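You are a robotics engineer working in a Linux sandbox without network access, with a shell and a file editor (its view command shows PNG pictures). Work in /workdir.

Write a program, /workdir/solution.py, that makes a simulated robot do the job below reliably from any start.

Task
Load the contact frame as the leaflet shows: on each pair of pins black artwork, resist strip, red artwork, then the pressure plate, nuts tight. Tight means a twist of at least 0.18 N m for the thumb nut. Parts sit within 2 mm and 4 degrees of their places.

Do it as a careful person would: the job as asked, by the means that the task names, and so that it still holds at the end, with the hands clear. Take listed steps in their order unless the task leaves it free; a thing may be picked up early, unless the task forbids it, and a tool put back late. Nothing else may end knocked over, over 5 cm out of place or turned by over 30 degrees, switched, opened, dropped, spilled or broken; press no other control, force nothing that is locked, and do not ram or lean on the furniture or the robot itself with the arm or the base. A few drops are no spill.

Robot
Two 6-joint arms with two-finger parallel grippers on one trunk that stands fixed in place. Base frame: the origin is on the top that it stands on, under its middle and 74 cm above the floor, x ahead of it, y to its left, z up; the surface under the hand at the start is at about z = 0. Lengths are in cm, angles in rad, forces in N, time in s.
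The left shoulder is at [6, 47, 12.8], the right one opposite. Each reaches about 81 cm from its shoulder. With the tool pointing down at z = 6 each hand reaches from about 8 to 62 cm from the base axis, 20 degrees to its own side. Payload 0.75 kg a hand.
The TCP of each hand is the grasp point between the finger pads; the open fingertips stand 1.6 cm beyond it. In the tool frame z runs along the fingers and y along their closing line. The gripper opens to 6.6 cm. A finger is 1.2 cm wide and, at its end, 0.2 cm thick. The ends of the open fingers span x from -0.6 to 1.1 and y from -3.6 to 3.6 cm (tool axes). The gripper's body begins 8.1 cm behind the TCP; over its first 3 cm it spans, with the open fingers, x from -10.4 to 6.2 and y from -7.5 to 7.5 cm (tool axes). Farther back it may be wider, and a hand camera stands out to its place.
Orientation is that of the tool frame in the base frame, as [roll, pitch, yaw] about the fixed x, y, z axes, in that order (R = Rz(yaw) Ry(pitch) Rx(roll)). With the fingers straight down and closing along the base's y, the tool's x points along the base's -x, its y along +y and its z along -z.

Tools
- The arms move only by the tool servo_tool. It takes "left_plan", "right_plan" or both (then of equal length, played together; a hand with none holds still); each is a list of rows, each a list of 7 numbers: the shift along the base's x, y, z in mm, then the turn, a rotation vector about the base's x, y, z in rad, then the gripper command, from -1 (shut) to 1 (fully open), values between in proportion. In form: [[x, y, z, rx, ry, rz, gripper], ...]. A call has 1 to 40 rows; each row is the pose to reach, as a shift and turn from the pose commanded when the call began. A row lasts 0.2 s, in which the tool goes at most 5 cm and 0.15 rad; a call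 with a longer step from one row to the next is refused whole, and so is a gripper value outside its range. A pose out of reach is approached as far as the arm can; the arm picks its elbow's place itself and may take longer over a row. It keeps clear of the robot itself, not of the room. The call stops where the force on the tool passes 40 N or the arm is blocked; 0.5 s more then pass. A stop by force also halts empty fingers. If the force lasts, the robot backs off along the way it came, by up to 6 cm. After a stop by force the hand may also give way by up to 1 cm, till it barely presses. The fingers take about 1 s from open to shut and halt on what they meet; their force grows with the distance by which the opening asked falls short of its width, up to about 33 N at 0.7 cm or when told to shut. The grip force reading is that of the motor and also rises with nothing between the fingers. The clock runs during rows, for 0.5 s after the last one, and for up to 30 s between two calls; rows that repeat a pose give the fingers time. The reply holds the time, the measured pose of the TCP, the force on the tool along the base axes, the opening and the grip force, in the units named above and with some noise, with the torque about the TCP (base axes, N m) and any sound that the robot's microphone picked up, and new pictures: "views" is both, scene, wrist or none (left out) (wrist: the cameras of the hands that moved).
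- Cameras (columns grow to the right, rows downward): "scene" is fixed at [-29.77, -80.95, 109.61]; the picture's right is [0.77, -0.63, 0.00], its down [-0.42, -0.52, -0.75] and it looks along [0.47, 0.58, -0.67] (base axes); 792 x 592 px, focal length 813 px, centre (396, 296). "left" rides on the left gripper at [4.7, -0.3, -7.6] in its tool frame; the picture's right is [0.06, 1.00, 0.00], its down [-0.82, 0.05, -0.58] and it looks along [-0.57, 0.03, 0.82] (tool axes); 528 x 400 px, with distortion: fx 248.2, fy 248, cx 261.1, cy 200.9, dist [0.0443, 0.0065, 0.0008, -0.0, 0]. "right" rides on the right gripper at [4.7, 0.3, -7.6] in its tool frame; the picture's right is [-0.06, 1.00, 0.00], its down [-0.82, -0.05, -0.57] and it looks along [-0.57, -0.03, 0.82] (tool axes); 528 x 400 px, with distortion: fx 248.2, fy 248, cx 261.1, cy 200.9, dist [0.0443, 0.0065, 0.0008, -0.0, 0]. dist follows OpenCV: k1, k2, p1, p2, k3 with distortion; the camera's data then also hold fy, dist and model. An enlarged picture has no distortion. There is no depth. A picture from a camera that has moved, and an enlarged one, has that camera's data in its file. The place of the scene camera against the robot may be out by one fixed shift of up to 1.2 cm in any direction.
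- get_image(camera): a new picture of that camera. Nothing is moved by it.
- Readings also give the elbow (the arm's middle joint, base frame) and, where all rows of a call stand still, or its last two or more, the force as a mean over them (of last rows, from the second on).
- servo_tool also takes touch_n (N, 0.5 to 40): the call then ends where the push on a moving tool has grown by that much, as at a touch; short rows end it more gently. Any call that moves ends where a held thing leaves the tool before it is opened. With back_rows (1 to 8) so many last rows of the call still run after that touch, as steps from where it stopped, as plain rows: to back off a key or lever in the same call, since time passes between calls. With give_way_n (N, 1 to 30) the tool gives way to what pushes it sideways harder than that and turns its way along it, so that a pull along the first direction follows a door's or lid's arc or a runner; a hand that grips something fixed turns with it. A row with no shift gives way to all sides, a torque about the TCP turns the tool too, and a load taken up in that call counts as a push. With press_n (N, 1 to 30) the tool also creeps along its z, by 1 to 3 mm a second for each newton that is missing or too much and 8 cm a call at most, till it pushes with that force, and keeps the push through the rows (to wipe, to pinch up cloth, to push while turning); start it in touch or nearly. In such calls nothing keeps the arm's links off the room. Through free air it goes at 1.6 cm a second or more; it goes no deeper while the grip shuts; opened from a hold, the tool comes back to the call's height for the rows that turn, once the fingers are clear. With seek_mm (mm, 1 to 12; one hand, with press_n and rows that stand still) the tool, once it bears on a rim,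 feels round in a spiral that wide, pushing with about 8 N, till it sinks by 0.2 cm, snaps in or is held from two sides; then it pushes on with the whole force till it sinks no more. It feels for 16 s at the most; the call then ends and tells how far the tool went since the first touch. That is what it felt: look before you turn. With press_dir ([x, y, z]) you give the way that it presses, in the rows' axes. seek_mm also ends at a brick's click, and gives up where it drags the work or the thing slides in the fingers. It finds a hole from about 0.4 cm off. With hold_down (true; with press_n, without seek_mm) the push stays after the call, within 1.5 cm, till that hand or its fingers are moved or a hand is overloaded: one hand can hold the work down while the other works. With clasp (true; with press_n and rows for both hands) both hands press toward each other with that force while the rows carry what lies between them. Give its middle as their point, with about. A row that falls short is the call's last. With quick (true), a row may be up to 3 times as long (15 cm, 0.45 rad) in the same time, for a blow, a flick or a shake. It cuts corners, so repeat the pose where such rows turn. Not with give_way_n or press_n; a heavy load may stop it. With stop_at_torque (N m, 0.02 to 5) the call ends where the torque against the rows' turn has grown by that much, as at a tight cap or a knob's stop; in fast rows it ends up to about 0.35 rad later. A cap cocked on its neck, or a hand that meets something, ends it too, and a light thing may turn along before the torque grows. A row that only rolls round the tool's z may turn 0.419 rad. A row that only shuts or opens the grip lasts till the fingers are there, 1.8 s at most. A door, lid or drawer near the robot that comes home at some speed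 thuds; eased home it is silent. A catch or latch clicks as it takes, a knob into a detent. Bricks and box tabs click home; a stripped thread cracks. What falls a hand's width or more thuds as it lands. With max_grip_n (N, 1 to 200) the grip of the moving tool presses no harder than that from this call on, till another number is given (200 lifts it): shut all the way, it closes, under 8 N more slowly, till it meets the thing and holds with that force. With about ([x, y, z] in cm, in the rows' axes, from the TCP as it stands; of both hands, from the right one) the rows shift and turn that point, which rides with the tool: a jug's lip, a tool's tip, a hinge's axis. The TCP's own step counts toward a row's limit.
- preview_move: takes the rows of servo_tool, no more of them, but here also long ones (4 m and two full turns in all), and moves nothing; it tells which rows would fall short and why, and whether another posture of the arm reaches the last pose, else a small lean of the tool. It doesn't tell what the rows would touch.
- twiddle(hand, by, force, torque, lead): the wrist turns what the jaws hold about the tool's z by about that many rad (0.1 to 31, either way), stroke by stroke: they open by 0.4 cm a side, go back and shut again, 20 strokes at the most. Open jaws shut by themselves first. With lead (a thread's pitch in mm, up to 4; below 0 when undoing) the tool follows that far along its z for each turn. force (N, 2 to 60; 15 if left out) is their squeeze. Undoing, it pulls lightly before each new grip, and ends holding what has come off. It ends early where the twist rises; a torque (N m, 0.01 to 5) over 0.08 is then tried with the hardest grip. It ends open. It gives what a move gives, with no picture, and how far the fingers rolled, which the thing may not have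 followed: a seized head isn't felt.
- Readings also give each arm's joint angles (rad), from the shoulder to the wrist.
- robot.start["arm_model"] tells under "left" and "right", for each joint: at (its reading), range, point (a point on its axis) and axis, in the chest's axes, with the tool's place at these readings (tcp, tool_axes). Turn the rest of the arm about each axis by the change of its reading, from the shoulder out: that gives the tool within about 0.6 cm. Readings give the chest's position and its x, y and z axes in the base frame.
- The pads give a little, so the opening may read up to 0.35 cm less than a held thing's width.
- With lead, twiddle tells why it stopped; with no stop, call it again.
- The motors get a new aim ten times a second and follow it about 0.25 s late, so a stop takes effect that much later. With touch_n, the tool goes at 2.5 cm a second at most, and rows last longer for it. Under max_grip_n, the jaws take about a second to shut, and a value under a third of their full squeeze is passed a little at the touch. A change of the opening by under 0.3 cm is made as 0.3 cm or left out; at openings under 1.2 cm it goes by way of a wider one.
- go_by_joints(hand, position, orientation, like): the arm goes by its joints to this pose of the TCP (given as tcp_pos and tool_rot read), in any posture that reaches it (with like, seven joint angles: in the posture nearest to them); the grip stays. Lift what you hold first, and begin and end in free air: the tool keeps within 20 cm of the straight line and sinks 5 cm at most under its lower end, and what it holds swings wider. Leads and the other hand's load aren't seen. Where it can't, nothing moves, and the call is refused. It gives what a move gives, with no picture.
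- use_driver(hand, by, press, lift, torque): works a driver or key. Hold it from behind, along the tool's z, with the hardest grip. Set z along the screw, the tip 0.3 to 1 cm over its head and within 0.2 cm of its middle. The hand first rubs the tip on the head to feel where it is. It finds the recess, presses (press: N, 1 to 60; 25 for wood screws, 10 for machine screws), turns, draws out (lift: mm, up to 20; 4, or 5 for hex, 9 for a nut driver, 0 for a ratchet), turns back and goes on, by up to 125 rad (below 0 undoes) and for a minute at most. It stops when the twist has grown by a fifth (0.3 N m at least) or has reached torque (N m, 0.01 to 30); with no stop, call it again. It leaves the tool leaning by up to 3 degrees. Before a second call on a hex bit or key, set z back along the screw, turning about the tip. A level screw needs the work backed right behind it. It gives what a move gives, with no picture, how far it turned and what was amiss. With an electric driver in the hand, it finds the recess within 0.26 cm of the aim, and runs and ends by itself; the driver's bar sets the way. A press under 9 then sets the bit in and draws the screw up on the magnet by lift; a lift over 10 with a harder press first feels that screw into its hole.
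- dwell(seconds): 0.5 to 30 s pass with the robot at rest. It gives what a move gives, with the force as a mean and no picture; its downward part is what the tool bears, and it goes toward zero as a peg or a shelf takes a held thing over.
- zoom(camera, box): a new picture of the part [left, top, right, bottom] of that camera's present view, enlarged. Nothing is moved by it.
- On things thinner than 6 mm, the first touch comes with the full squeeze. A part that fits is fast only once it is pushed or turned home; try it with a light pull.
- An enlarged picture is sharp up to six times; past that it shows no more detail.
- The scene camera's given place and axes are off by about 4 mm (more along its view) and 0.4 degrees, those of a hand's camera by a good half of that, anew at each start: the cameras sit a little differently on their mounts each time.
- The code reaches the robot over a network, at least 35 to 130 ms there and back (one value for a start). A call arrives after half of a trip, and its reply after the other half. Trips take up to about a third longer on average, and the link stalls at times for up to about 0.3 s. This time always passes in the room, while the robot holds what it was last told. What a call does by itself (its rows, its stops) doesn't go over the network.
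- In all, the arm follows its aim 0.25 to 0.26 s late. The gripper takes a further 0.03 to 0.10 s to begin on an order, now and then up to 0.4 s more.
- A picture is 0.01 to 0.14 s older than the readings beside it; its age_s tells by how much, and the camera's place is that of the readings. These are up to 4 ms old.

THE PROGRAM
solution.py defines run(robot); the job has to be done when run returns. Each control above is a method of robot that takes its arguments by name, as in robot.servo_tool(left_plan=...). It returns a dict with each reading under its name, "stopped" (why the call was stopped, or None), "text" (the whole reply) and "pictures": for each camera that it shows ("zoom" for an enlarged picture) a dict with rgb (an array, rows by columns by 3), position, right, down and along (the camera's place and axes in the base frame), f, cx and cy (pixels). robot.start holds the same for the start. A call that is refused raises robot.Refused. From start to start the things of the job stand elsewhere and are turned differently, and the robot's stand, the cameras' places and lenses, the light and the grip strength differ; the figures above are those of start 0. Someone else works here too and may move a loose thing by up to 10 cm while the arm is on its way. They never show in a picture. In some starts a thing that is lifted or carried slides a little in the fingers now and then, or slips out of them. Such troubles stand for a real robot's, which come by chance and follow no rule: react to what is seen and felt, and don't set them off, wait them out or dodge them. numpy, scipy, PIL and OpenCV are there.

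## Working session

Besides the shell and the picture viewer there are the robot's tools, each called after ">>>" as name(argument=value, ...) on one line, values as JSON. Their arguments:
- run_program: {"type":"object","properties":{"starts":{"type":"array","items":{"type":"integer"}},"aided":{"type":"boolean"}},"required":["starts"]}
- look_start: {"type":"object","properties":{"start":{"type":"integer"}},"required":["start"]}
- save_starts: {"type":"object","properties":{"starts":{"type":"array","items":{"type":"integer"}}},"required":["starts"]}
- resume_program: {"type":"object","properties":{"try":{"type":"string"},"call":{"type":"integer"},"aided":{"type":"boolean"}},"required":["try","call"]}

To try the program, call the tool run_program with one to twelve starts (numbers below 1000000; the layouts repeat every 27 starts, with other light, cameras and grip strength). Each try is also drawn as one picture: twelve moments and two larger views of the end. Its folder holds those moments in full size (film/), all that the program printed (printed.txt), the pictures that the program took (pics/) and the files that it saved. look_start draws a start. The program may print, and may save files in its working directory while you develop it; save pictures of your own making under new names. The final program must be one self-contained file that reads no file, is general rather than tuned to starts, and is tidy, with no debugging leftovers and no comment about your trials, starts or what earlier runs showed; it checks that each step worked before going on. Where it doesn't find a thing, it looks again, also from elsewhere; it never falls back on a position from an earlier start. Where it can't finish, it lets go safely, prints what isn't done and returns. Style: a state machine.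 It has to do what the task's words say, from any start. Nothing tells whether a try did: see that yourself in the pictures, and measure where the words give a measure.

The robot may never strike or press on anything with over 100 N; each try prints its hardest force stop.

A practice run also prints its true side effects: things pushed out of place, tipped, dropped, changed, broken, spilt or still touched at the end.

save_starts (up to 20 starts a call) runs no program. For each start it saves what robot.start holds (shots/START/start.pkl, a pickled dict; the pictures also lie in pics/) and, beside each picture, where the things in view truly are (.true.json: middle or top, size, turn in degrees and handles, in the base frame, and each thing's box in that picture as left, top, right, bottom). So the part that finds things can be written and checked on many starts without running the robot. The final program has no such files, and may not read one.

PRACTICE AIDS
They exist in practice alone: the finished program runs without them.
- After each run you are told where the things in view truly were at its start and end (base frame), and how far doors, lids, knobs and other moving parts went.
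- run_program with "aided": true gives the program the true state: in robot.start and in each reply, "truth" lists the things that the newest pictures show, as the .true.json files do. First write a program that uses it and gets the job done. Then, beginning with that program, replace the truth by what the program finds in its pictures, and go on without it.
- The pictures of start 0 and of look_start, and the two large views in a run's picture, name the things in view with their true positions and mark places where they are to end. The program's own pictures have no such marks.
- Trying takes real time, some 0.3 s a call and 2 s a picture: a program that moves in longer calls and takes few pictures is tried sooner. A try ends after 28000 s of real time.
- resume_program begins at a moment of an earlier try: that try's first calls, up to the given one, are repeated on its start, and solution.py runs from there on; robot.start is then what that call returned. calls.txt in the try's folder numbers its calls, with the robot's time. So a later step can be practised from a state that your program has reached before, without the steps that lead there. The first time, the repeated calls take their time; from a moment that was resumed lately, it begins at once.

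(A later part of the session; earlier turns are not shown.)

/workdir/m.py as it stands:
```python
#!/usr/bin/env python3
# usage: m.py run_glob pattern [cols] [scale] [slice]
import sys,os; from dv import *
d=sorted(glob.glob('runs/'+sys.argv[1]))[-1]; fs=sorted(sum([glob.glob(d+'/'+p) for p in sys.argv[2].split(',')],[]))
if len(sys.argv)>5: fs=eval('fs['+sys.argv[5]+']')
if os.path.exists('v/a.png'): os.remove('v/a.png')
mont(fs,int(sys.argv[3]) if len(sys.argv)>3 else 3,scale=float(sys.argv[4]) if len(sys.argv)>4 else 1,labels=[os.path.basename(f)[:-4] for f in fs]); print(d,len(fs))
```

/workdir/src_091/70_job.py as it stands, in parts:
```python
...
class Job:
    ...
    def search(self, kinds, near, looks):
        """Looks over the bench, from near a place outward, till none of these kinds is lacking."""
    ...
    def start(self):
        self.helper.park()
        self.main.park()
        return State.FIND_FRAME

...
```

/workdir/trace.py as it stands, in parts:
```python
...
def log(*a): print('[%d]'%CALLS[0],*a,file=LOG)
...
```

```bash
cd /workdir && for s in 211 238 265 292 319 346; do echo == $s; grep -v preview runs/093_start$s/log.txt | grep  "PICK.*red\|TROUBLE\|PASS_ON" | head -8 | cut -c1-170; done; ls x_*.py; cat x_drop.py | head -30
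```

```text
== 211
[390] PICK t=423 left ('red artwork', (0, -5.0, 2.9)) red artwork(55.2,-4.7,1.40|-75)
[401] TROUBLE the left hand is held off [53.9  1.3  1.9]
[408] PICK t=448 left ('red artwork', (0, -5.0, 2.9)) red artwork(55.7,-4.7,1.40|-75)
[444] TROUBLE the right hand is held off [ 57.2 -10.8   1.9]
[592] PICK t=835 left ('red artwork', (0, -5.0, 2.9)) red artwork(55.8,-4.7,1.40|-75)
[602] TROUBLE the left hand is held off [53.9  1.2  1.9]
[747] PICK t=1167 left ('red artwork', (0, -5.0, 2.9)) red artwork(55.8,-4.7,1.40|-75)
[760] TROUBLE the right hand is held off [ 57.2 -10.9   1.9]
== 238
[401] PICK t=432 left ('red artwork', (0, -5.0, 2.9)) red artwork(55.5,-3.1,1.40|-74)
[413] TROUBLE the left hand is held off [54.   2.7  1.9]
[420] PICK t=457 left ('red artwork', (0, -5.0, 2.9)) red artwork(55.9,-3.3,1.40|-74)
[441] TROUBLE the red artwork is not seen at [55.9 -3.3  1.4]
[588] PICK t=832 left ('red artwork', (0, -5.0, 2.9)) red artwork(55.9,-3.3,1.40|-74)
[626] PASS_ON t=896 right ('red artwork', (0, -5.0, 2.9)) 
[639] PICK t=910 right ('red artwork', (0, -5.0, 2.9)) red artwork(28.9,-10.3,0.00|-90)
[680] PICK t=954 left ('red artwork', (0, 5.0, 2.9)) red artwork(40.6,44.1,1.40|-77)
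== 265
[372] PICK t=390 left ('red artwork', (0, -5.0, 2.9)) red artwork(54.6,-4.5,1.40|-74)
[460] TROUBLE the red artwork does not go into its place
[531] TROUBLE the red artwork does not go into its place
[609] TROUBLE the red artwork does not go into its place
[690] TROUBLE the red artwork does not go into its place
[779] TROUBLE the red artwork does not go into its place
[860] TROUBLE the red artwork does not go into its place
[944] TROUBLE the red artwork does not go into its place
== 292
[403] PICK t=427 left ('red artwork', (0, -5.0, 2.9)) red artwork(56.9,-3.9,1.40|-74)
[446] PICK t=470 left ('red artwork', (0, 5.0, 2.9)) red artwork(41.6,43.1,1.40|-77)
== 319
[380] PICK t=398 left ('red artwork', (0, -5.0, 2.9)) red artwork(57.0,-3.1,1.40|-74)
[391] TROUBLE the left hand is held off [54.9  2.8  1.9]
[398] PICK t=422 left ('red artwork', (0, -5.0, 2.9)) red artwork(56.7,-3.1,1.40|-74)
[438] PICK t=466 left ('red artwork', (0, 5.0, 2.9)) red artwork(41.9,44.2,1.40|-78)
== 346
[314] TROUBLE the left hand stopped: stopped in row 3 (left hand): the held thing left the tool; the commanded pose is now the measured one
[460] PICK t=521 left ('red artwork', (0, -5.0, 2.9)) red artwork(54.5,-3.0,1.40|-75)
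[473] TROUBLE the left hand is held off [52.9  3.   1.9]
[480] PICK t=546 left ('red artwork', (0, -5.0, 2.9)) red artwork(54.8,-3.0,1.40|-74)
[501] TROUBLE the red artwork is not seen at [54.8 -3.   1.4]
[647] PICK t=924 left ('red artwork', (0, -5.0, 2.9)) red artwork(54.8,-3.0,1.40|-74)
[674] TROUBLE the right hand is held off [56.3 -9.   1.9]
[824] PICK t=1297 left ('red artwork', (0, -5.0, 2.9)) red artwork(54.8,-3.0,1.40|-74)
x_drop.py
x_leaf.py
x_look.py
x_prev.py
x_res.py
x_resume.py
x_t2.py
x_t3.py
x_t4.py
x_t5.py
x_t6.py
x_twist.py
# ---- injected drops (development only)
_travel=Hand.travel; DROP={'p':0.45,'rng':None,'done':set(),'kinds':(BLACK,RESIST,RED_FILM,PLATE)}
def travel_(s,T):
    if DROP['rng'] is None: DROP['rng']=np.random.default_rng(int(abs(s.robot.start['left_tcp_pos'][0]*1000+s.robot.start['pictures']['left']['f']*977)))
    rng=DROP['rng']; seat=next((k for k,x in enumerate(s.bench.seats) if not x.filled),None)
    if s.load and s.load.kind in DROP['kinds'] and seat not in DROP['done'] and sys._getframe(1).f_code.co_name=='insert':
        DROP['done'].add(seat)
        if rng.random()<DROP['p']:
            s.go(s.raised(s.tool)); u=max(0,rng.uniform(-0.2,1))
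            a,b=s.q,s.posture(s.raised(T))
            route=s.route(a,b); s.go(s.calibration.tool(route[min(int(u*len(route)),len(route)-1)]))
            at=(s.tool@s.load.T)[:3,3]; s.grip=float(np.clip(2*(s.load.kind.width+1.2)/FULL_OPENING-1,-1,1))
            s.play([s.slack.command(s.q)]*3); s.grip=-1.0; s.play([s.slack.command(s.q)]*3)
            log('INJECTED DROP',s.load.kind.name,at); raise Stopped('dropped at %s'%at.round(0))
    _travel(s,T)
Hand.travel=travel_
```

```bash
cd /workdir && cat > /tmp/c.py <<'E'
import glob,re,collections
R=collections.defaultdict(list)
for f in sorted(glob.glob('runs/0[789]*_start*/log.txt')):
    s=int(re.search(r'start(\d+)',f).group(1)); run=f[5:8]
    L=[l for l in open(f) if 'preview' not in l]
    for i,l in enumerate(L):
        if ' PICK t=' in l and i+1<len(L):
            m=re.search(r'first_allowed left n(\d+) (None|k\d+ cost([\d.]+)(.*))',L[i+1])
            if m and (m.group(2)=='None' or float(m.group(3))>2.8):
                R[s%27].append((run,s,l.split(') ',1)[-1].strip()[-45:],m.group(0)[19:]))
            elif not m: R[s%27].append((run,s,l.strip()[-45:],'no choices'))
for k in sorted(R):
    print('layout',k,len(R[k]))
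    seen=set()
    for r in R[k]:
        key=(r[1],r[2][:14])
        if key in seen: continue
        seen.add(key); print('   ',*r)
E
python3 /tmp/c.py | cut -c1-170 | head -120
```

```text
layout 0 4
    080 108 red artwork(44.7,-10.0,1.40|68) n1 k0 cost7.4 tips[46.7 -5.2  0.7] head63 lean30
    082 135 , -5.0, 2.9)) red artwork(45.5,-10.4,1.40|68) no choices
    088 162 red artwork(45.3,-9.7,1.40|68) n1 k0 cost7.3 tips[47.3 -4.9  0.7] head63 lean30
    090 189 red artwork(44.6,-10.2,1.40|69) n1 k0 cost7.3 tips[46.5 -5.3  0.7] head64 lean30
layout 1 16
    070 82 red artwork(32.5,18.8,1.40|-0) n2 k0 cost4.8 tips[37.7 18.8  1. ] head-0 lean30
    070 82 0, -5.0, 2.9)) red artwork(32.3,18.8,1.40|-1) no choices
    070 82 (0, -5.0, 2.9)) red artwork(26.1,18.3,0.89|1) no choices
    080 109 red artwork(46.0,-6.5,1.40|82) n9 k0 cost3.2 tips[46.7 -1.4  1. ] head82 lean30
    083 136 black artwork(26.9,31.7,1.40|28) n9 k0 cost4.2 tips[25.1 30.8  0.7] head25 lean20
    083 136  5.0, 2.4)) black artwork(32.2,-16.2,2.64|-1) no choices
    083 136 , 5.0, 2.4)) black artwork(32.0,-15.9,2.83|1) no choices
    088 163 red artwork(45.6,-4.8,1.40|82) n9 k0 cost3.2 tips[46.3  0.4  1. ] head82 lean30
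    090 190 red artwork(46.5,-5.7,1.40|81) n9 k0 cost3.1 tips[47.3 -0.5  1. ] head81 lean30
layout 2 9
    072 83 , -5.0, 2.4)) black artwork(29.3,17.6,0.00|1) no choices
    080 110 (0, 5.0, 2.9)) red artwork(45.8,-9.6,1.40|71) no choices
    080 110 thumb nut(8.2,-5.3,0.00|-0) n8 k0 cost2.9 tips[ 8.3 -5.2  0.5] head-165 lean-35
    083 137 (0, 5.0, 2.9)) red artwork(48.4,-8.0,1.40|71) no choices
    083 137 thumb nut(10.8,-3.6,0.00|-0) n8 k0 cost2.9 tips[10.9 -3.6  0.5] head-165 lean-35
    088 164 (0, 5.0, 2.9)) red artwork(46.3,-7.6,1.40|71) no choices
    088 164 thumb nut(8.6,-3.4,0.00|-0) n6 k0 cost2.9 tips[ 8.7 -3.3  0.5] head-165 lean-35
    090 191 (0, 5.0, 2.9)) red artwork(46.5,-9.8,1.40|70) no choices
    090 191 thumb nut(9.0,-5.2,0.00|-0) n8 k0 cost2.9 tips[ 9.1 -5.2  0.5] head-165 lean-35
layout 3 5
    077 84  (0, 5.0, 2.9)) red artwork(32.6,18.1,0.00|1) no choices
    078 84 (0, 5.0, 2.9)) red artwork(34.9,18.9,-3.61|0) no choices
    080 111 red artwork(49.1,-4.0,1.40|-85) n11 k0 cost3.1 tips[48.9 -2.   1. ] head95 lean30
    083 138 red artwork(48.1,-4.9,1.40|-85) n11 k0 cost3.3 tips[48.2 -6.9  0.7] head90 lean30
    088 165 red artwork(48.1,-5.8,1.40|-85) n11 k0 cost3.3 tips[48.3 -7.8  0.7] head91 lean30
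layout 4 4
    079 85 red artwork(49.4,-3.6,1.40|-87) n11 k0 cost2.9 tips[49.1  1.6  1. ] head93 lean30
    081 112 red artwork(48.2,-4.2,1.40|-87) n11 k0 cost2.9 tips[47.9  0.9  1. ] head93 lean30
    083 139 black artwork(40.0,-6.4,1.40|88) n16 k0 cost3.0 tips[40.  -4.4  1. ] head88 lean20
    088 166 red artwork(48.7,-3.6,1.40|-88) n11 k0 cost2.9 tips[48.5  1.6  1. ] head92 lean30
layout 6 9
    079 87 black artwork(39.3,3.0,0.89|46) n9 k0 cost3.7 tips[40.7  4.4  0.3] head-133 lean13
    079 87 0, -5.0, 2.9)) red artwork(51.3,-5.9,1.40|81) no choices
    079 87 thumb nut(36.9,-15.5,0.00|-0) n3 k0 cost3.5 tips[ 36.9 -15.4   0.5] head-60 lean-35
    081 114 0, -5.0, 2.9)) red artwork(51.8,-5.9,1.40|81) no choices
    081 114 thumb nut(37.4,-15.5,0.00|0) n3 k0 cost3.3 tips[ 37.3 -15.4   0.5] head-60 lean-35
    083 141 0, -5.0, 2.9)) red artwork(50.6,-4.7,1.40|81) no choices
    083 141 thumb nut(36.3,-14.4,0.00|0) n3 k0 cost3.4 tips[ 36.2 -14.3   0.5] head-60 lean-35
    088 168 0, -5.0, 2.9)) red artwork(51.2,-7.8,1.40|80) no choices
    088 168 thumb nut(36.9,-17.6,0.00|0) n3 k0 cost3.7 tips[ 36.8 -17.5   0.5] head-60 lean-35
layout 8 8
    079 89 red artwork(47.0,-6.4,1.40|-90) n10 k0 cost2.9 tips[47.  -8.4  0.7] head85 lean30
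    079 89 red artwork(38.6,30.0,0.58|-79) n5 k0 cost4.1 tips[38.1 32.   0.2] head108 lean19
    079 89 thumb nut(38.9,-16.6,0.00|-0) n3 k0 cost3.5 tips[ 38.9 -16.5   0.5] head-60 lean-35
    081 116 red artwork(48.6,-4.9,1.40|90) n11 k0 cost2.9 tips[48.6 -6.9  0.7] head85 lean30
    081 116 thumb nut(40.6,-15.1,0.00|-0) n3 k0 cost3.4 tips[ 40.5 -15.    0.5] head-60 lean-35
    083 143 red artwork(48.2,-4.7,1.40|90) n11 k0 cost2.9 tips[48.2 -6.7  0.7] head85 lean30
    083 143 thumb nut(40.2,-14.9,0.00|-0) n3 k0 cost3.4 tips[ 40.1 -14.8   0.5] head-60 lean-35
    089 170 thumb nut(41.0,-14.2,0.00|-0) n3 k0 cost3.4 tips[ 41.  -14.1   0.5] head-60 lean-35
layout 9 8
    079 90 black artwork(44.7,-7.5,1.40|80) n9 k0 cost3.0 tips[45.6 -2.4  1. ] head80 lean30
    079 90 0, -5.0, 2.9)) red artwork(52.6,-8.9,1.40|80) no choices
    081 117 black artwork(45.0,-9.2,1.40|77) n10 k0 cost3.0 tips[46.2 -4.2  1. ] head77 lean30
    081 117 , -5.0, 2.9)) red artwork(52.8,-11.1,1.40|77) no choices
    083 144 black artwork(45.2,-7.1,1.40|80) n10 k0 cost3.0 tips[46.1 -2.   1. ] head80 lean30
    083 144 0, -5.0, 2.9)) red artwork(53.1,-8.4,1.40|80) no choices
    089 171 black artwork(46.0,-7.8,1.40|80) n10 k0 cost3.0 tips[46.9 -2.7  1. ] head80 lean30
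    089 171 0, -5.0, 2.9)) red artwork(53.9,-9.2,1.40|80) no choices
layout 10 8
    079 91 , -5.0, 2.4)) black artwork(34.8,3.2,0.00|-1) no choices
    079 91 0, -5.0, 2.4)) black artwork(34.5,2.9,0.00|1) no choices
    079 91 999999999997)) resist strip(30.8,25.6,2.69|0) no choices
    079 91 resist strip(22.7,26.6,2.23|-10) n7 k0 cost3.4 tips[20.7 26.7  1.5] head-15 lean18
    081 118 red artwork(47.0,-5.0,1.40|79) n8 k0 cost2.9 tips[48.   0.1  1. ] head79 lean30
    083 145 red artwork(45.0,-5.9,1.40|79) n9 k0 cost3.0 tips[46.  -0.8  1. ] head79 lean30
    089 172 red artwork(46.0,-6.3,1.40|79) n9 k0 cost3.1 tips[47.  -1.2  1. ] head79 lean30
layout 11 12
    079 92 resist strip(36.3,31.0,1.40|-42) n9 k0 cost4.2 tips[34.8 32.4  0.7] head-45 lean20
layout 15 2
    089 177 resist strip(43.3,35.1,1.40|-31) n16 k0 cost3.6 tips[41.5 36.2  1. ] head149 lean20
layout 16 3
    082 124 red artwork(47.9,-7.9,1.40|89) n6 k0 cost3.4 tips[48.1 -2.7  1. ] head89 lean30
    087 151 red artwork(49.7,-6.8,1.40|89) n6 k0 cost3.5 tips[49.8 -1.6  1. ] head89 lean30
    089 178 red artwork(50.0,-6.8,1.40|89) n6 k0 cost3.5 tips[50.1 -1.6  1. ] head89 lean30
layout 19 5
    080 100  (0, 10.0, 4.0)) thumb nut(44.9,-12.7,0.00|0) no choices
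    082 127  (0, 10.0, 4.0)) thumb nut(45.5,-15.2,0.00|0) no choices
    087 154 red artwork(50.4,-0.8,1.40|-85) n8 k0 cost2.9 tips[50.2  1.2  1. ] head95 lean30
    087 154  (0, 10.0, 4.0)) thumb nut(46.8,-13.1,0.00|0) no choices
    090 181  (0, 10.0, 4.0)) thumb nut(47.3,-12.7,0.00|0) no choices
layout 20 4
    080 101  (0, 10.0, 4.0)) thumb nut(49.4,-14.1,0.00|0) no choices
    082 128 (0, 10.0, 4.0)) thumb nut(50.0,-14.2,0.00|-0) no choices
    087 155 (0, 10.0, 4.0)) thumb nut(50.3,-14.0,0.00|-0) no choices
    090 182 (0, 10.0, 4.0)) thumb nut(50.8,-13.0,0.00|-0) no choices
layout 21 4
    080 102 red artwork(48.8,-4.9,1.40|88) n6 k0 cost3.3 tips[49.   0.3  1. ] head88 lean30
    082 129 red artwork(47.5,-5.8,1.40|88) n6 k0 cost3.4 tips[47.7 -0.6  1. ] head88 lean30
    087 156 red artwork(48.6,-6.1,1.40|88) n6 k0 cost3.3 tips[48.8 -0.9  1. ] head88 lean30
    090 183 red artwork(47.5,-6.5,1.40|88) n5 k0 cost3.4 tips[47.7 -1.3  1. ] head88 lean30
layout 22 28
    080 103 red artwork(55.5,-3.4,1.40|-74) n3 k0 cost4.8 tips[54.1  1.6  0.7] head101 lean30
    082 130 red artwork(54.9,-4.2,1.40|-75) n3 k0 cost5.0 tips[53.5  0.8  0.7] head101 lean30
    082 130 red artwork(55.2,-4.5,1.40|-74) n2 k0 cost8.7 tips[53.8  0.5  0.7] head101 lean30
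    087 157 red artwork(56.7,-3.9,1.40|-75) n3 k0 cost5.2 tips[55.3  1.1  0.7] head101 lean30
    090 184 red artwork(54.7,-3.7,1.40|-74) n3 k0 cost4.8 tips[53.2  1.3  0.7] head102 lean30
    093 211 red artwork(55.2,-4.7,1.40|-75) n3 k0 cost5.0 tips[53.9  0.4  0.7] head100 lean30
    093 238 red artwork(55.5,-3.1,1.40|-74) n3 k0 cost4.8 tips[54.1  1.9  0.7] head101 lean30
    093 265 red artwork(54.6,-4.5,1.40|-74) n3 k0 cost5.2 tips[53.2  0.5  0.7] head101 lean30
    093 292 red artwork(56.9,-3.9,1.40|-74) n2 k0 cost6.0 tips[55.5  1.1  0.7] head101 lean30
    093 319 red artwork(57.0,-3.1,1.40|-74) n2 k0 cost5.6 tips[55.6  1.9  0.7] head101 lean30
    093 319 red artwork(56.7,-3.1,1.40|-74) n3 k0 cost7.9 tips[55.3  1.9  0.7] head101 lean30
    093 346 red artwork(54.5,-3.0,1.40|-75) n3 k0 cost4.8 tips[53.2  2.1  0.7] head100 lean30
layout 23 1
    071 77 999999999997)) resist strip(29.8,4.5,0.00|-2) no choices
layout 24 21
    080 105 red artwork(48.6,-3.3,1.40|90) n4 k0 cost4.2 tips[48.6 -1.3  1. ] head90 lean30
    080 105 (0, 10.0, 4.0)) thumb nut(43.1,-14.4,0.00|-0) no choices
    082 132 red artwork(47.9,-4.4,1.40|90) n4 k0 cost4.3 tips[47.9 -2.4  1. ] head90 lean30
    082 132  (0, 10.0, 4.0)) thumb nut(42.3,-15.4,0.00|0) no choices
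    087 159 , -5.0, 2.4)) black artwork(31.9,17.8,2.18|5) no choices
    088 159 red artwork(49.8,-3.4,1.40|90) n4 k0 cost4.3 tips[49.8 -1.4  1. ] head90 lean30
    088 159  (0, 10.0, 4.0)) thumb nut(44.4,-14.5,0.00|0) no choices
    090 186 red artwork(48.5,-4.4,1.40|90) n4 k0 cost4.3 tips[48.5 -2.4  1. ] head90 lean30
```

```bash
cd /workdir && grep -v preview runs/093_start265/log.txt | awk '/\[372\] PICK/{f=1} f{print; n++} n>48{exit}' | cut -c1-200
```

```text
[372] PICK t=390 left ('red artwork', (0, -5.0, 2.9)) red artwork(54.6,-4.5,1.40|-74)
[373]    first_allowed left n3 k0 cost5.2 tips[53.2  0.5  0.7] head101 lean30
[377]    fit d079 Strip s0.88 v0.72 d19 [ 0.37  0.06 -0.24] [-0.31 -0.06  0.23]
[380]    fit d080 Strip s0.87 v0.55 d13 [ 0.08  0.04 -0.19] [-0.34  0.5   0.08]
[383]    settle miss 0.08 0.29
[391]    settle miss 0.36 0.25
[391]       go [-0.12 -0.12  0.51] dq[ 3.3 -9.2  1.  -4.3  4.4  4.5] lead[ -3.3   7.7   0.6  10.9 -18.5 -10.9] q[0.68 0.88 0.95 0.3  0.83 2.45]
[391]       go [-0.05 -0.24  0.49] dq[ 4.  -5.1 -4.8 -3.8  2.7  9.5] lead[ -9.    3.6 -10.7  16.7 -16.8 -21.8] q[0.68 0.88 0.95 0.3  0.83 2.45]
[391]       go [-0.12 -0.35  0.32] dq[ 5.9 -5.   2.3 -1.2 -8.2 -0.5] lead[-11.    3.6  -0.7  14.1  -5.9 -11.8] q[0.68 0.89 0.95 0.3  0.82 2.44]
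[391]       go [-0.21 -0.33  0.27] dq[ 5.1 -3.1 -1.5  3.1  0.7 -2.1] lead[-10.1   1.7 -14.1   9.8  -5.   -8.7] q[0.68 0.89 0.95 0.3  0.82 2.44]
[391]       go [-0.22 -0.29  0.26] dq[ 4.6 -2.8 -2.7  3.1  3.9 -2.8] lead[ -9.6   1.3   4.3   3.5 -18.   -3.6] q[0.68 0.89 0.95 0.3  0.83 2.44]
[391]       go [-0.21 -0.29  0.26] dq[ 4.4 -2.5 -2.9  3.4  3.8 -4.3] lead[ -9.5   1.    4.5   3.2 -17.9  -2.2] q[0.68 0.89 0.95 0.3  0.83 2.44]
[391]       go [-0.22 -0.29  0.25] dq[ 4.4 -2.4 -2.9  3.4  3.7 -4.3] lead[ -9.5   0.9   4.5   3.2 -17.8  -2.2] q[0.68 0.89 0.95 0.3  0.83 2.44]
[391]       go [-0.21 -0.29  0.25] dq[ 4.4 -2.3 -3.   3.3  3.7 -4.3] lead[ -9.4   0.9   4.6   3.3 -17.8  -2.1] q[0.68 0.89 0.95 0.3  0.83 2.44]
[392]    set_fingers (0, 15.0) -> 4.87 tips[53.29  0.24  0.77]
[392]    RISE [ 0.19  0.25 -0.13] sides [-2.71  1.09  1.33 -2.08 -1.74  2.46] fric [ 2.5 18.5  8.6  3.1  4.9  3. ]
[397]    fit d081 Strip s0.86 v0.42 d12 [ 0.31  0.06 -0.01] [-0.46  1.11  0.69]
[397] PLACE t=413 left ('red artwork', (0, -5.0, 2.9)) 
[398]    first_allowed left n2 k0 cost0.1 tips[35.4 12.9  3.1] head-6 lean31
[402]    fit d082 Strip s0.82 v0.43 d12 [-0.01 -0.04 -0.15] [-3.27  0.95 -0.11]
[402]    fit d083 Frame s0.89 v0.17 d22 [-0.04  0.   -0.03] [-0.02 -0.   -0.07]
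[405]    fit d084 Strip s0.82 v0.42 d12 [-0.03  0.   -0.  ] [-2.47  1.34  0.2 ]
[405]    fit d085 Frame s0.91 v0.16 d17 [ 0.03  0.02 -0.01] [0.01 0.   0.01]
[406]    settle miss 0.05 0.05
[407]    dip 0.72 mark[[5.57, -4.96, 4.36], [-5.63, -5.05, 4.43]]
[408]    dip 0.60 mark[[5.55, -4.88, 4.25], [-5.65, -5.01, 4.47]]
[410]    fit d086 Strip s0.83 v0.42 d12 [ 0.01 -0.02  0.03] [-0.46 -0.42 -0.12]
[413]    fit d087 Strip s0.83 v0.42 d12 [-0.01 -0.01  0.03] [-0.69  0.8   0.15]
[413]    fit d088 Frame s0.91 v0.13 d17 [-0.01  0.01 -0.02] [ 0.02  0.   -0.01]
[415]    settle miss 0.02 0.01
[416]    dip 0.75 mark[[5.6, -4.98, 4.49], [-5.59, -5.06, 4.62]]
[417]    dip 0.76 mark[[5.59, -4.95, 4.44], [-5.6, -5.12, 4.77]]
[419]    fit d089 Strip s0.84 v0.42 d12 [ 0.02 -0.01  0.02] [-0.13 -1.17 -0.37]
[422]    fit d090 Strip s0.77 v0.42 d12 [-0.02  0.02 -0.04] [-0.39  1.09  0.53]
[422]    fit d091 Frame s0.85 v0.13 d16 [-0.   -0.   -0.01] [0.01 0.   0.04]
[426]    settle miss 0.06 0.10
[426]       go [-0.13  0.    0.06] dq[ 2.2 -3.   3.3 -1.4  0.6 -2.2] lead[ -3.6  13.6 -26.9   9.6  10.1  -3.1] q[0.57 0.68 1.27 0.56 1.62 0.46]
[426]       go [-0.08  0.04  0.03] dq[-0.7  0.3  0.7  2.3  4.1 -2.5] lead[ -1.9  11.5 -26.3   6.7   3.8   4. ] q[0.57 0.68 1.26 0.56 1.62 0.46]
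[426]       go [ 0.01 -0.06  0.02] dq[-0.1  1.2 -1.9  2.6  0.8  4.7] lead[  3.   -0.6 -23.8   0.1  -0.3  -2. ] q[0.57 0.69 1.26 0.56 1.62 0.46]
[426]       go [-0.01  0.02 -0.07] dq[ 0.5 -0.3  2.2 -1.8 -2.4 -4.2] lead[  1.1 -32.2 -10.6   2.9   2.4  -1.2] q[0.57 0.68 1.27 0.56 1.61 0.45]
[427]    dip 0.67 mark[[5.59, -4.9, 4.44], [-5.61, -4.94, 4.54]]
[428]    dip 0.69 mark[[5.64, -4.91, 4.42], [-5.56, -5.05, 4.68]]
[430]    fit d092 Strip s0.84 v0.42 d12 [ 0.02 -0.01 -0.  ] [ 0.13 -0.57 -0.28]
[433]    fit d093 Strip s0.73 v0.42 d12 [-0.01  0.03 -0.04] [-0.4  -0.39 -0.23]
[433]    fit d094 Frame s0.97 v0.13 d16 [-0.01 -0.01 -0.01] [0.02 0.   0.01]
[436]    settle miss 0.03 0.02
[437]    dip 0.74 mark[[5.51, -5.06, 4.4], [-5.69, -5.1, 4.51]]
[438]    dip 0.65 mark[[5.49, -5.07, 4.36], [-5.71, -5.2, 4.62]]
[440]    fit d095 Strip s0.78 v0.42 d12 [-0.03 -0.01  0.02] [-0.7   2.19  1.02]
```

```bash
cd /workdir && python3 m.py '093_start265' 'd081*,d084*,d086*,d089*' 2 1.2; grep -v preview runs/093_start292/log.txt | awk '/\[403\] PICK/{f=1} f{print; n++} n>22{exit}' | cut -c1-200
```

```text
runs/093_start265 4
[403] PICK t=427 left ('red artwork', (0, -5.0, 2.9)) red artwork(56.9,-3.9,1.40|-74)
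[404]    first_allowed left n2 k0 cost6.0 tips[55.5  1.1  0.7] head101 lean30
[408]    fit d080 Strip s0.93 v0.75 d18 [ 0.16 -0.46 -0.07] [-4.1  -0.14  0.3 ]
[411]    fit d081 Strip s0.92 v0.53 d12 [ 0.01  0.01 -0.15] [-0.4   0.8   0.08]
[411]    settle miss 0.12 0.03
[419]    settle miss 0.26 0.17
[419]       go [-0.14 -0.16  0.29] dq[ 2.6 -6.1  3.6  2.9 -1.4 -7.9] lead[-10.4   0.9   7.3   7.3 -19.2  -1.6] q[0.68 0.88 0.97 0.3  0.81 2.44]
[419]       go [-0.15 -0.22  0.26] dq[ 2.6 -4.2  1.5  6.2 -1.2 -3.9] lead[-10.4  -1.1 -10.   -1.5  -9.7   1.5] q[0.68 0.88 0.96 0.31 0.82 2.45]
[419]       go [-0.13 -0.22  0.27] dq[ 2.3 -3.7 -0.2  6.2  0.6 -3.3] lead[-10.1  -1.6  -8.3  -1.4 -11.6   0.9] q[0.68 0.88 0.96 0.31 0.82 2.45]
[419]       go [-0.13 -0.21  0.27] dq[ 2.6 -3.7 -0.4  4.5  0.7 -0.6] lead[-10.4  -1.6  -3.2   0.3 -21.3  -1.9] q[0.68 0.88 0.96 0.31 0.82 2.45]
[419]       go [-0.12 -0.22  0.28] dq[ 2.8 -3.6 -0.6  3.9  0.3  3.1] lead[-10.6  -1.6  -2.7   0.8 -20.9  -7.3] q[0.68 0.88 0.96 0.31 0.82 2.45]
[419]       go [-0.16 -0.22  0.18] dq[ 4.1 -3.9  3.2  0.9 -4.  -1.7] lead[-11.9  -1.3   7.7   3.9 -14.2  -7.7] q[0.68 0.88 0.97 0.3  0.81 2.45]
[419]       go [-0.2  -0.17  0.17] dq[ 4.  -3.7  1.3 -0.9  2.1  3.5] lead[-11.8  -1.5  -9.7   5.7 -13.   -6. ] q[0.68 0.88 0.96 0.3  0.82 2.45]
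[419]       go [-0.18 -0.19  0.17] dq[ 4.1 -2.8 -0.4 -1.3  2.5  5. ] lead[-11.9  -2.4  -8.1  11.5 -23.2 -14.4] q[0.68 0.88 0.96 0.3  0.82 2.46]
[420]    set_fingers (0, 15.0) -> 4.93 tips[55.1   0.85  0.84]
[425]    fit d082 Strip s0.92 v0.41 d11 [ 0.2   0.05 -0.11] [-0.59  0.98  0.74]
[425] PLACE t=448 left ('red artwork', (0, -5.0, 2.9)) 
[426]    first_allowed left n2 k0 cost0.1 tips[37.2 13.5  3.1] head-6 lean31
[430]    fit d083 Strip s0.57 v0.42 d11 [-0.01 -0.   -0.12] [-1.31  1.53 -0.29]
[430]    fit d084 Frame s0.96 v0.13 d21 [ 0.   -0.01  0.  ] [-0.02  0.    0.04]
[433]    fit d085 Strip s0.83 v0.42 d12 [-0. -0. -0.] [0.08 0.05 0.2 ]
[433]    fit d086 Frame s0.76 v0.14 d16 [0.02 0.01 0.02] [0.01 0.01 0.08]
[437]    settle miss 0.02 0.03
```

View /workdir/v/a.png

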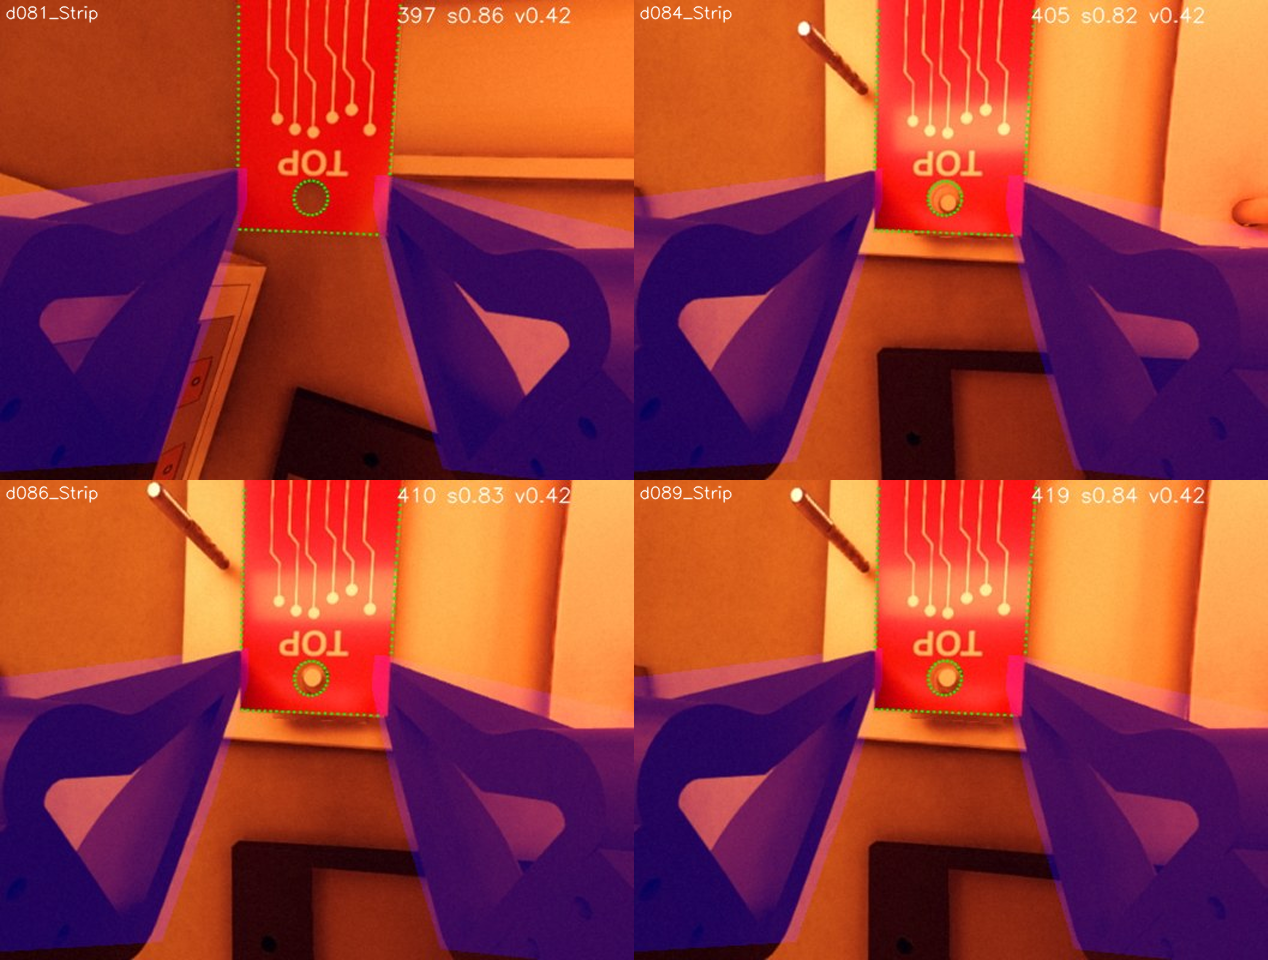

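```bash
cd /workdir && cat > solution.py <<'E'
def run(robot):
    r=robot.dwell(seconds=0.5)
    print(r['right_tcp_pos'],r['right_wrist_force'],r['right_wrist_torque'])
    robot.get_image(camera='right')
    for k in range(7):
        r=robot.servo_tool(right_plan=[[0,0,-3,0,0,0,1]]*2)
        print(k,r['right_tcp_pos'],r['right_wrist_force'],r['right_wrist_torque'],r['stopped'])
    robot.get_image(camera='right'); robot.get_image(camera='scene')
E
```

```text
(no output)
```

>>> resume_program(try="093_start211", call=444, aided=true)

```text
start 211: the program ran to its end; ended at 528 s after 11 calls; force stops 0; side effects: none; picture: runs/096_start211/film.png
truly, at the start (base frame, cm): bottom artwork middle [32.8, 41.6, 1.6], turned 13.0 degrees; resist strip middle [48.4, 45.1, 1.5], turned 13.0 degrees; top artwork middle [40.6, 43.4, 1.6], turned 13.0 degrees; bottom artwork middle [47.9, -6.1, 1.6], turned 16.0 degrees; resist strip middle [40.3, -8.3, 1.5], turned 16.0 degrees; top artwork middle [55.6, -3.9, 1.6], turned 16.0 degrees; pressure plate middle [47.3, 22.0, 1.7], turned -85.0 degrees; thumb nut middle [21.7, -11.6, 0.8], turned 108.0 degrees; thumb nut middle [16.5, 23.8, 0.8], turned 128.0 degrees; leaflet middle [59.9, -51.0, 13.3], turned -90.0 degrees; spacer sleeve middle [42.5, -33.0, 1.6], turned 90.0 degrees; spacer sleeve middle [36.5, -33.0, 1.6], turned 90.0 degrees; spacer sleeve middle [30.5, -33.0, 1.6], turned 90.0 degrees; bellows cup middle [42.5, -27.5, 2.0], turned -90.0 degrees; bellows cup middle [36.5, -27.5, 2.0], turned -90.0 degrees; spacer sleeve middle [24.5, -33.0, 1.6], turned 90.0 degrees
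truly, at the end (base frame, cm): bottom artwork middle [31.0, 23.9, 2.6], turned -90.0 degrees; resist strip middle [31.0, 23.9, 2.8], turned 90.0 degrees; top artwork middle [40.6, 43.4, 1.6], turned 13.0 degrees; bottom artwork middle [31.0, 14.0, 2.6], turned -90.0 degrees; resist strip middle [31.0, 14.0, 2.8], turned -90.0 degrees; top artwork middle [56.0, -4.0, 1.6], turned 16.0 degrees; pressure plate middle [47.3, 22.0, 1.7], turned -85.0 degrees; thumb nut middle [21.7, -11.6, 0.8], turned 108.0 degrees; thumb nut middle [16.5, 23.8, 0.8], turned 128.0 degrees; artwork rest middle [48.3, -6.2, 0.7], turned -74.0 degrees; bellows cup middle [42.5, -27.5, 2.0], turned -90.0 degrees; star nut middle [36.5, -22.0, 1.5], turned -90.0 degrees; artwork rest middle [40.6, 43.4, 0.7], turned -77.0 degrees; spacer sleeve middle [42.5, -33.0, 1.6], turned 90.0 degrees; thick washer middle [30.5, -22.0, 1.8], turned 90.0 degrees; peg board middle [33.5, -27.5, 1.1], turned -90.0 degrees
[57.66, -9.78, 1.69] [-22.9, -14.2, 8.9] [0.03, 0.34, 0.04]
0 [57.67, -9.77, 1.69] [-2.7, -5.4, 13.6] [-0.32, 0.8, 0.35] None
1 [57.68, -9.77, 1.68] [9.4, -0.3, 19.6] [-0.43, 1.16, 0.56] None
2 [57.67, -9.77, 1.67] [-2.1, -7.4, 18.5] [-0.38, 1.08, 0.44] None
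3 [57.68, -9.77, 1.67] [2.2, -6.0, 21.9] [-0.51, 1.37, 0.64] None
4 [57.68, -9.77, 1.67] [3.4, -6.2, 24.8] [-0.59, 1.51, 0.69] None
5 [57.68, -9.78, 1.67] [1.5, -6.7, 26.6] [-0.62, 1.64, 0.75] None
6 [57.68, -9.79, 1.66] [1.1, -8.9, 28.9] [-0.64, 1.78, 0.8] None
```

```bash
cd /workdir && ls runs/096_start211/pics | tail -8; python3 m.py '096_start211' 'pics/*right.png,pics/*scene.png' 2 1.2 '-3:'
```

```text
488_right.json
488_right.png
497_right.json
497_right.png
498_scene.json
498_scene.png
runs/096_start211 3
```

View /workdir/v/a.png

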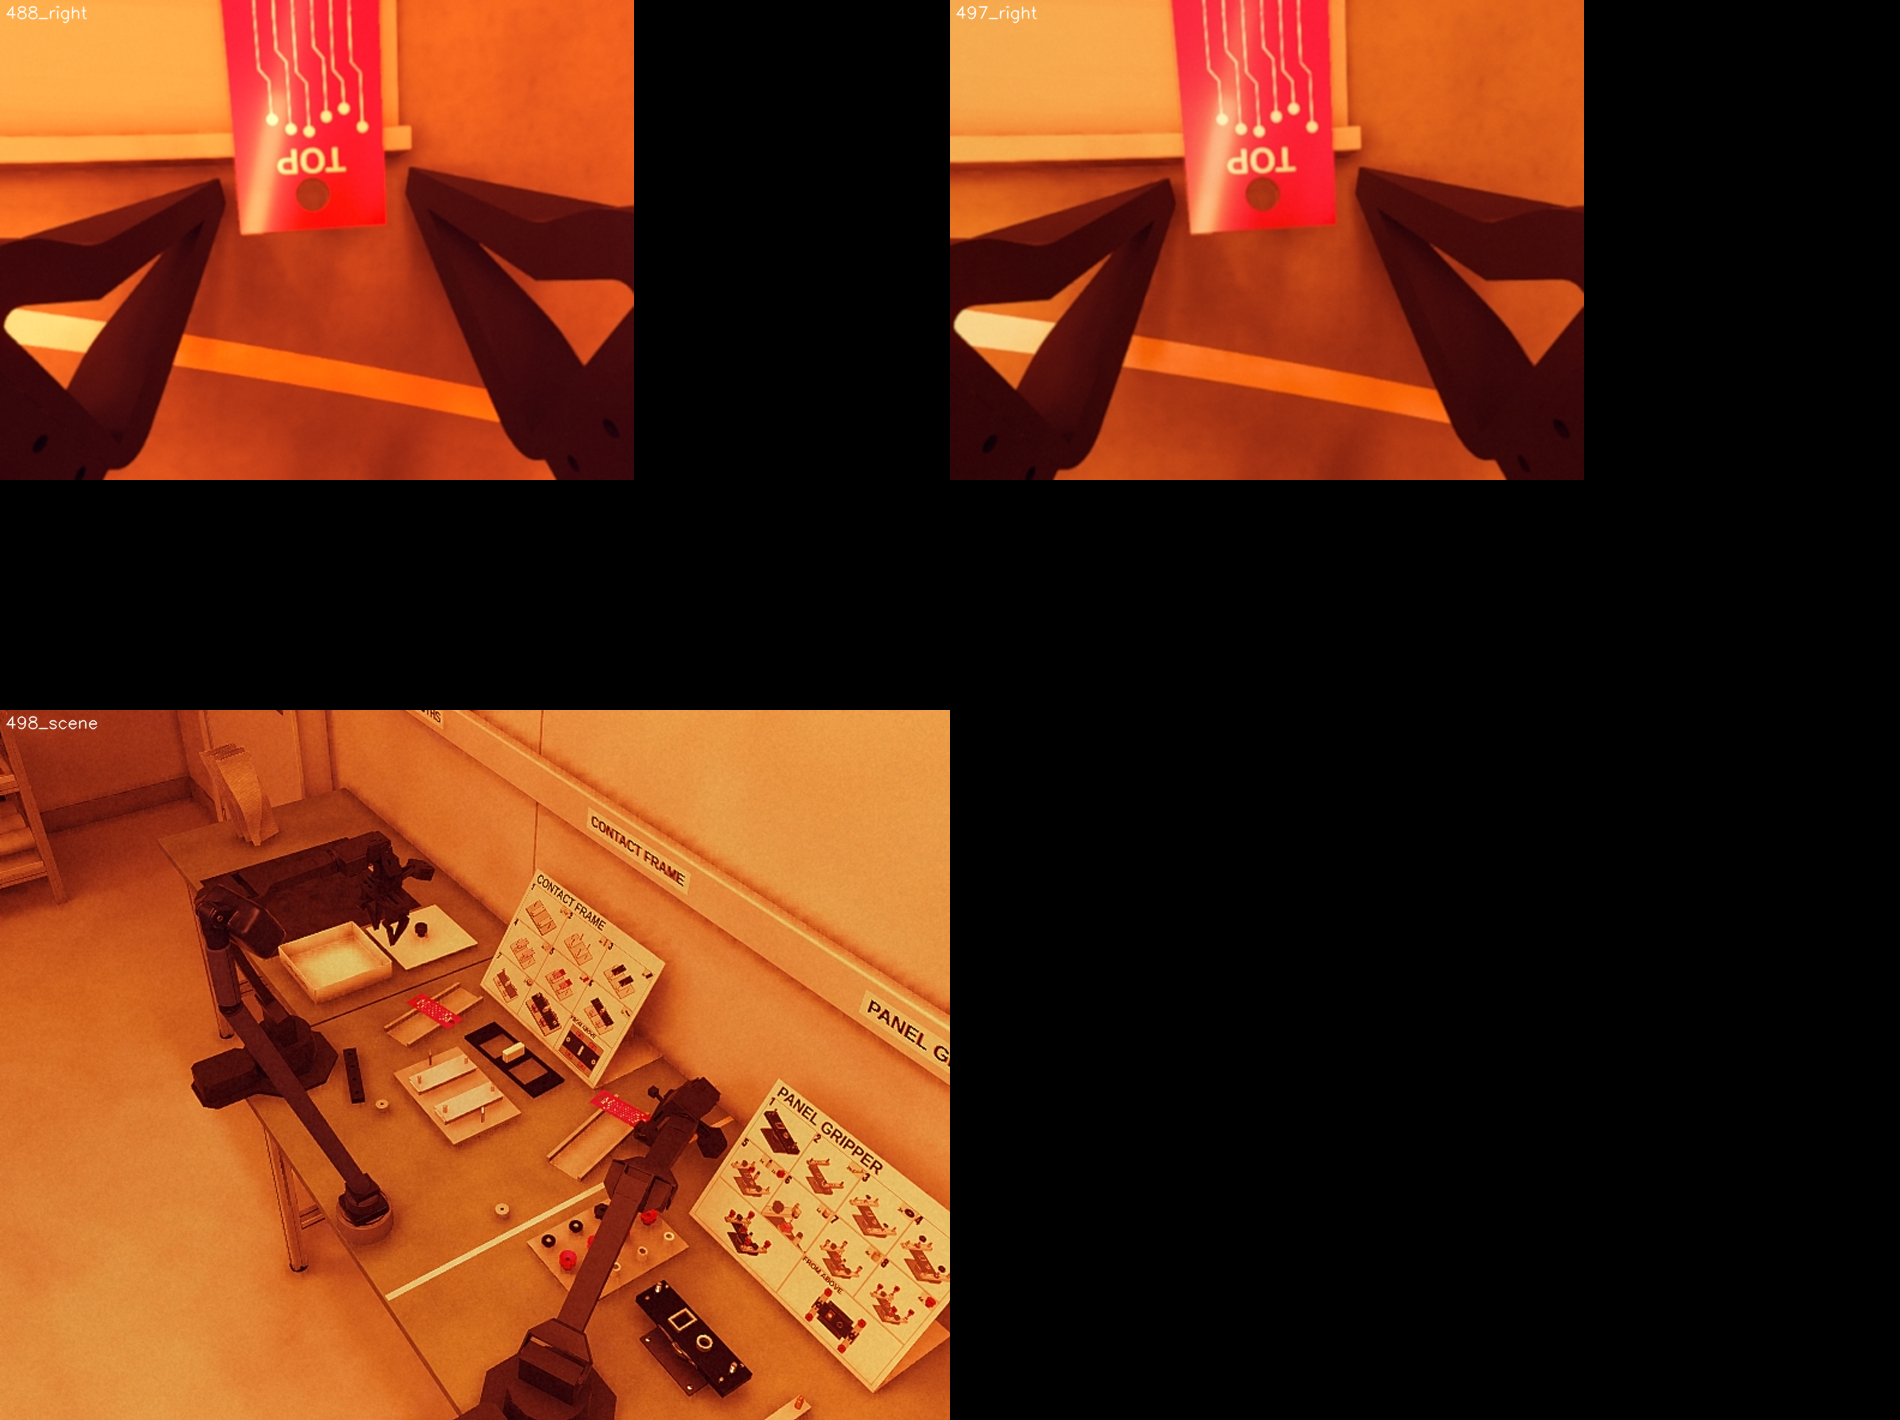

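```bash
cd /workdir && cat dv.py | head -50; cat src/35_search.py | sed -n '1,142p' | grep -n "def at_rest" -A22; cat runs/096_start211/pics/488_right.json | head -c 900
```

```text
import cv2, numpy as np, json, glob, pickle, os
def mont(ims, cols=3, out='v/a.png', scale=1.0, labels=None):
    ims=[cv2.imread(i) if isinstance(i,str) else i for i in ims]
    ims=[cv2.cvtColor(i,cv2.COLOR_GRAY2BGR) if i.ndim==2 else i for i in ims]
    if scale!=1: ims=[cv2.resize(i,None,fx=scale,fy=scale,interpolation=cv2.INTER_AREA if scale<1 else cv2.INTER_CUBIC) for i in ims]
    h=max(i.shape[0] for i in ims); w=max(i.shape[1] for i in ims)
    cols=min(cols,len(ims)); rows=(len(ims)+cols-1)//cols
    M=np.zeros((rows*h,cols*w,3),np.uint8)
    for k,i in enumerate(ims):
        y,x=k//cols*h,k%cols*w
        M[y:y+i.shape[0],x:x+i.shape[1]]=i
        if labels: cv2.putText(M,str(labels[k]),(x+5,y+18),0,0.55,(255,255,255),1,cv2.LINE_AA)
    cv2.imwrite(out,M)
def last(n=1): return sorted(glob.glob('runs/*'))[-n]
def loadpic(path):
    p=json.load(open(path[:-4]+'.json'))
    for k in ('position','right','down','along','dist'):
        if k in p: p[k]=np.array(p[k],float)
    p['rgb']=cv2.imread(path)[:,:,::-1].copy()
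    return p

def pic(d,c):
    n=0;m={}
    for l in open(d+'/calls.txt'):
        w=l.split()
        if w and w[-1] in('get_image','zoom'): n+=1; m[int(w[0])]=n
    al=sorted([f for f in glob.glob(d+'/pics/*.png') if '/000_' not in f],key=lambda f:int(os.path.basename(f).split('_')[0]))
    return al[m[c]-1]
32:def at_rest(kind, camera, fit):
33-    """The pose that a fit gives, laid flat along the line of sight where that agrees with it."""
34-    T, eye = camera @ fit.T, camera[:3, 3]
35-    top = apply(T, (0, 0, kind.height))
36-    doubt = norm(top - eye) if kind.holds else np.inf
37-    for rest in kind.rests:
38-        if abs(T[2, 3] - rest) < 0.03 * doubt and tilt_of(T) < 0.004 * doubt:
39-            top = eye + (top - eye) * (eye[2] - rest - kind.height) / (eye[2] - top[2])
40-            return flat_pose(*top[:2], rest, yaw_of(T))
41-    return T
42-
43-
44-class Overhead:
45-    """A part of the bench as one view shows it, redrawn from straight above.
46-
47-    With askew, parts are also sought that have fallen onto other things.
48-    """
49-    STEP, WAYS = 0.2, 24
50-    RISE = 2.6
51-    TUMBLES = [shift(z=z) @ pose(R=rot(np.array(tilt) * DEG)) for z in (0.0, RISE / 2, RISE)
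52-               for tilt in ((0, 0, 0), (20, 0, 0), (-20, 0, 0), (0, 14, 0), (0, -14, 0))]
53-
54-    def __init__(self, view, camera, middle, half, askew=False):
{"position": [56.68, -9.69, 10.6], "right": [0.971, 0.2098, 0.1146], "down": [0.2005, -0.9758, 0.0877], "along": [0.1302, -0.0622, -0.9896], "f": 248.2, "cx": 261.1, "cy": 200.9, "fy": 248.0, "dist": [0.0443, 0.0065, 0.0008, -0.0, 0], "model": "radial", "age_s": 0.044}
```

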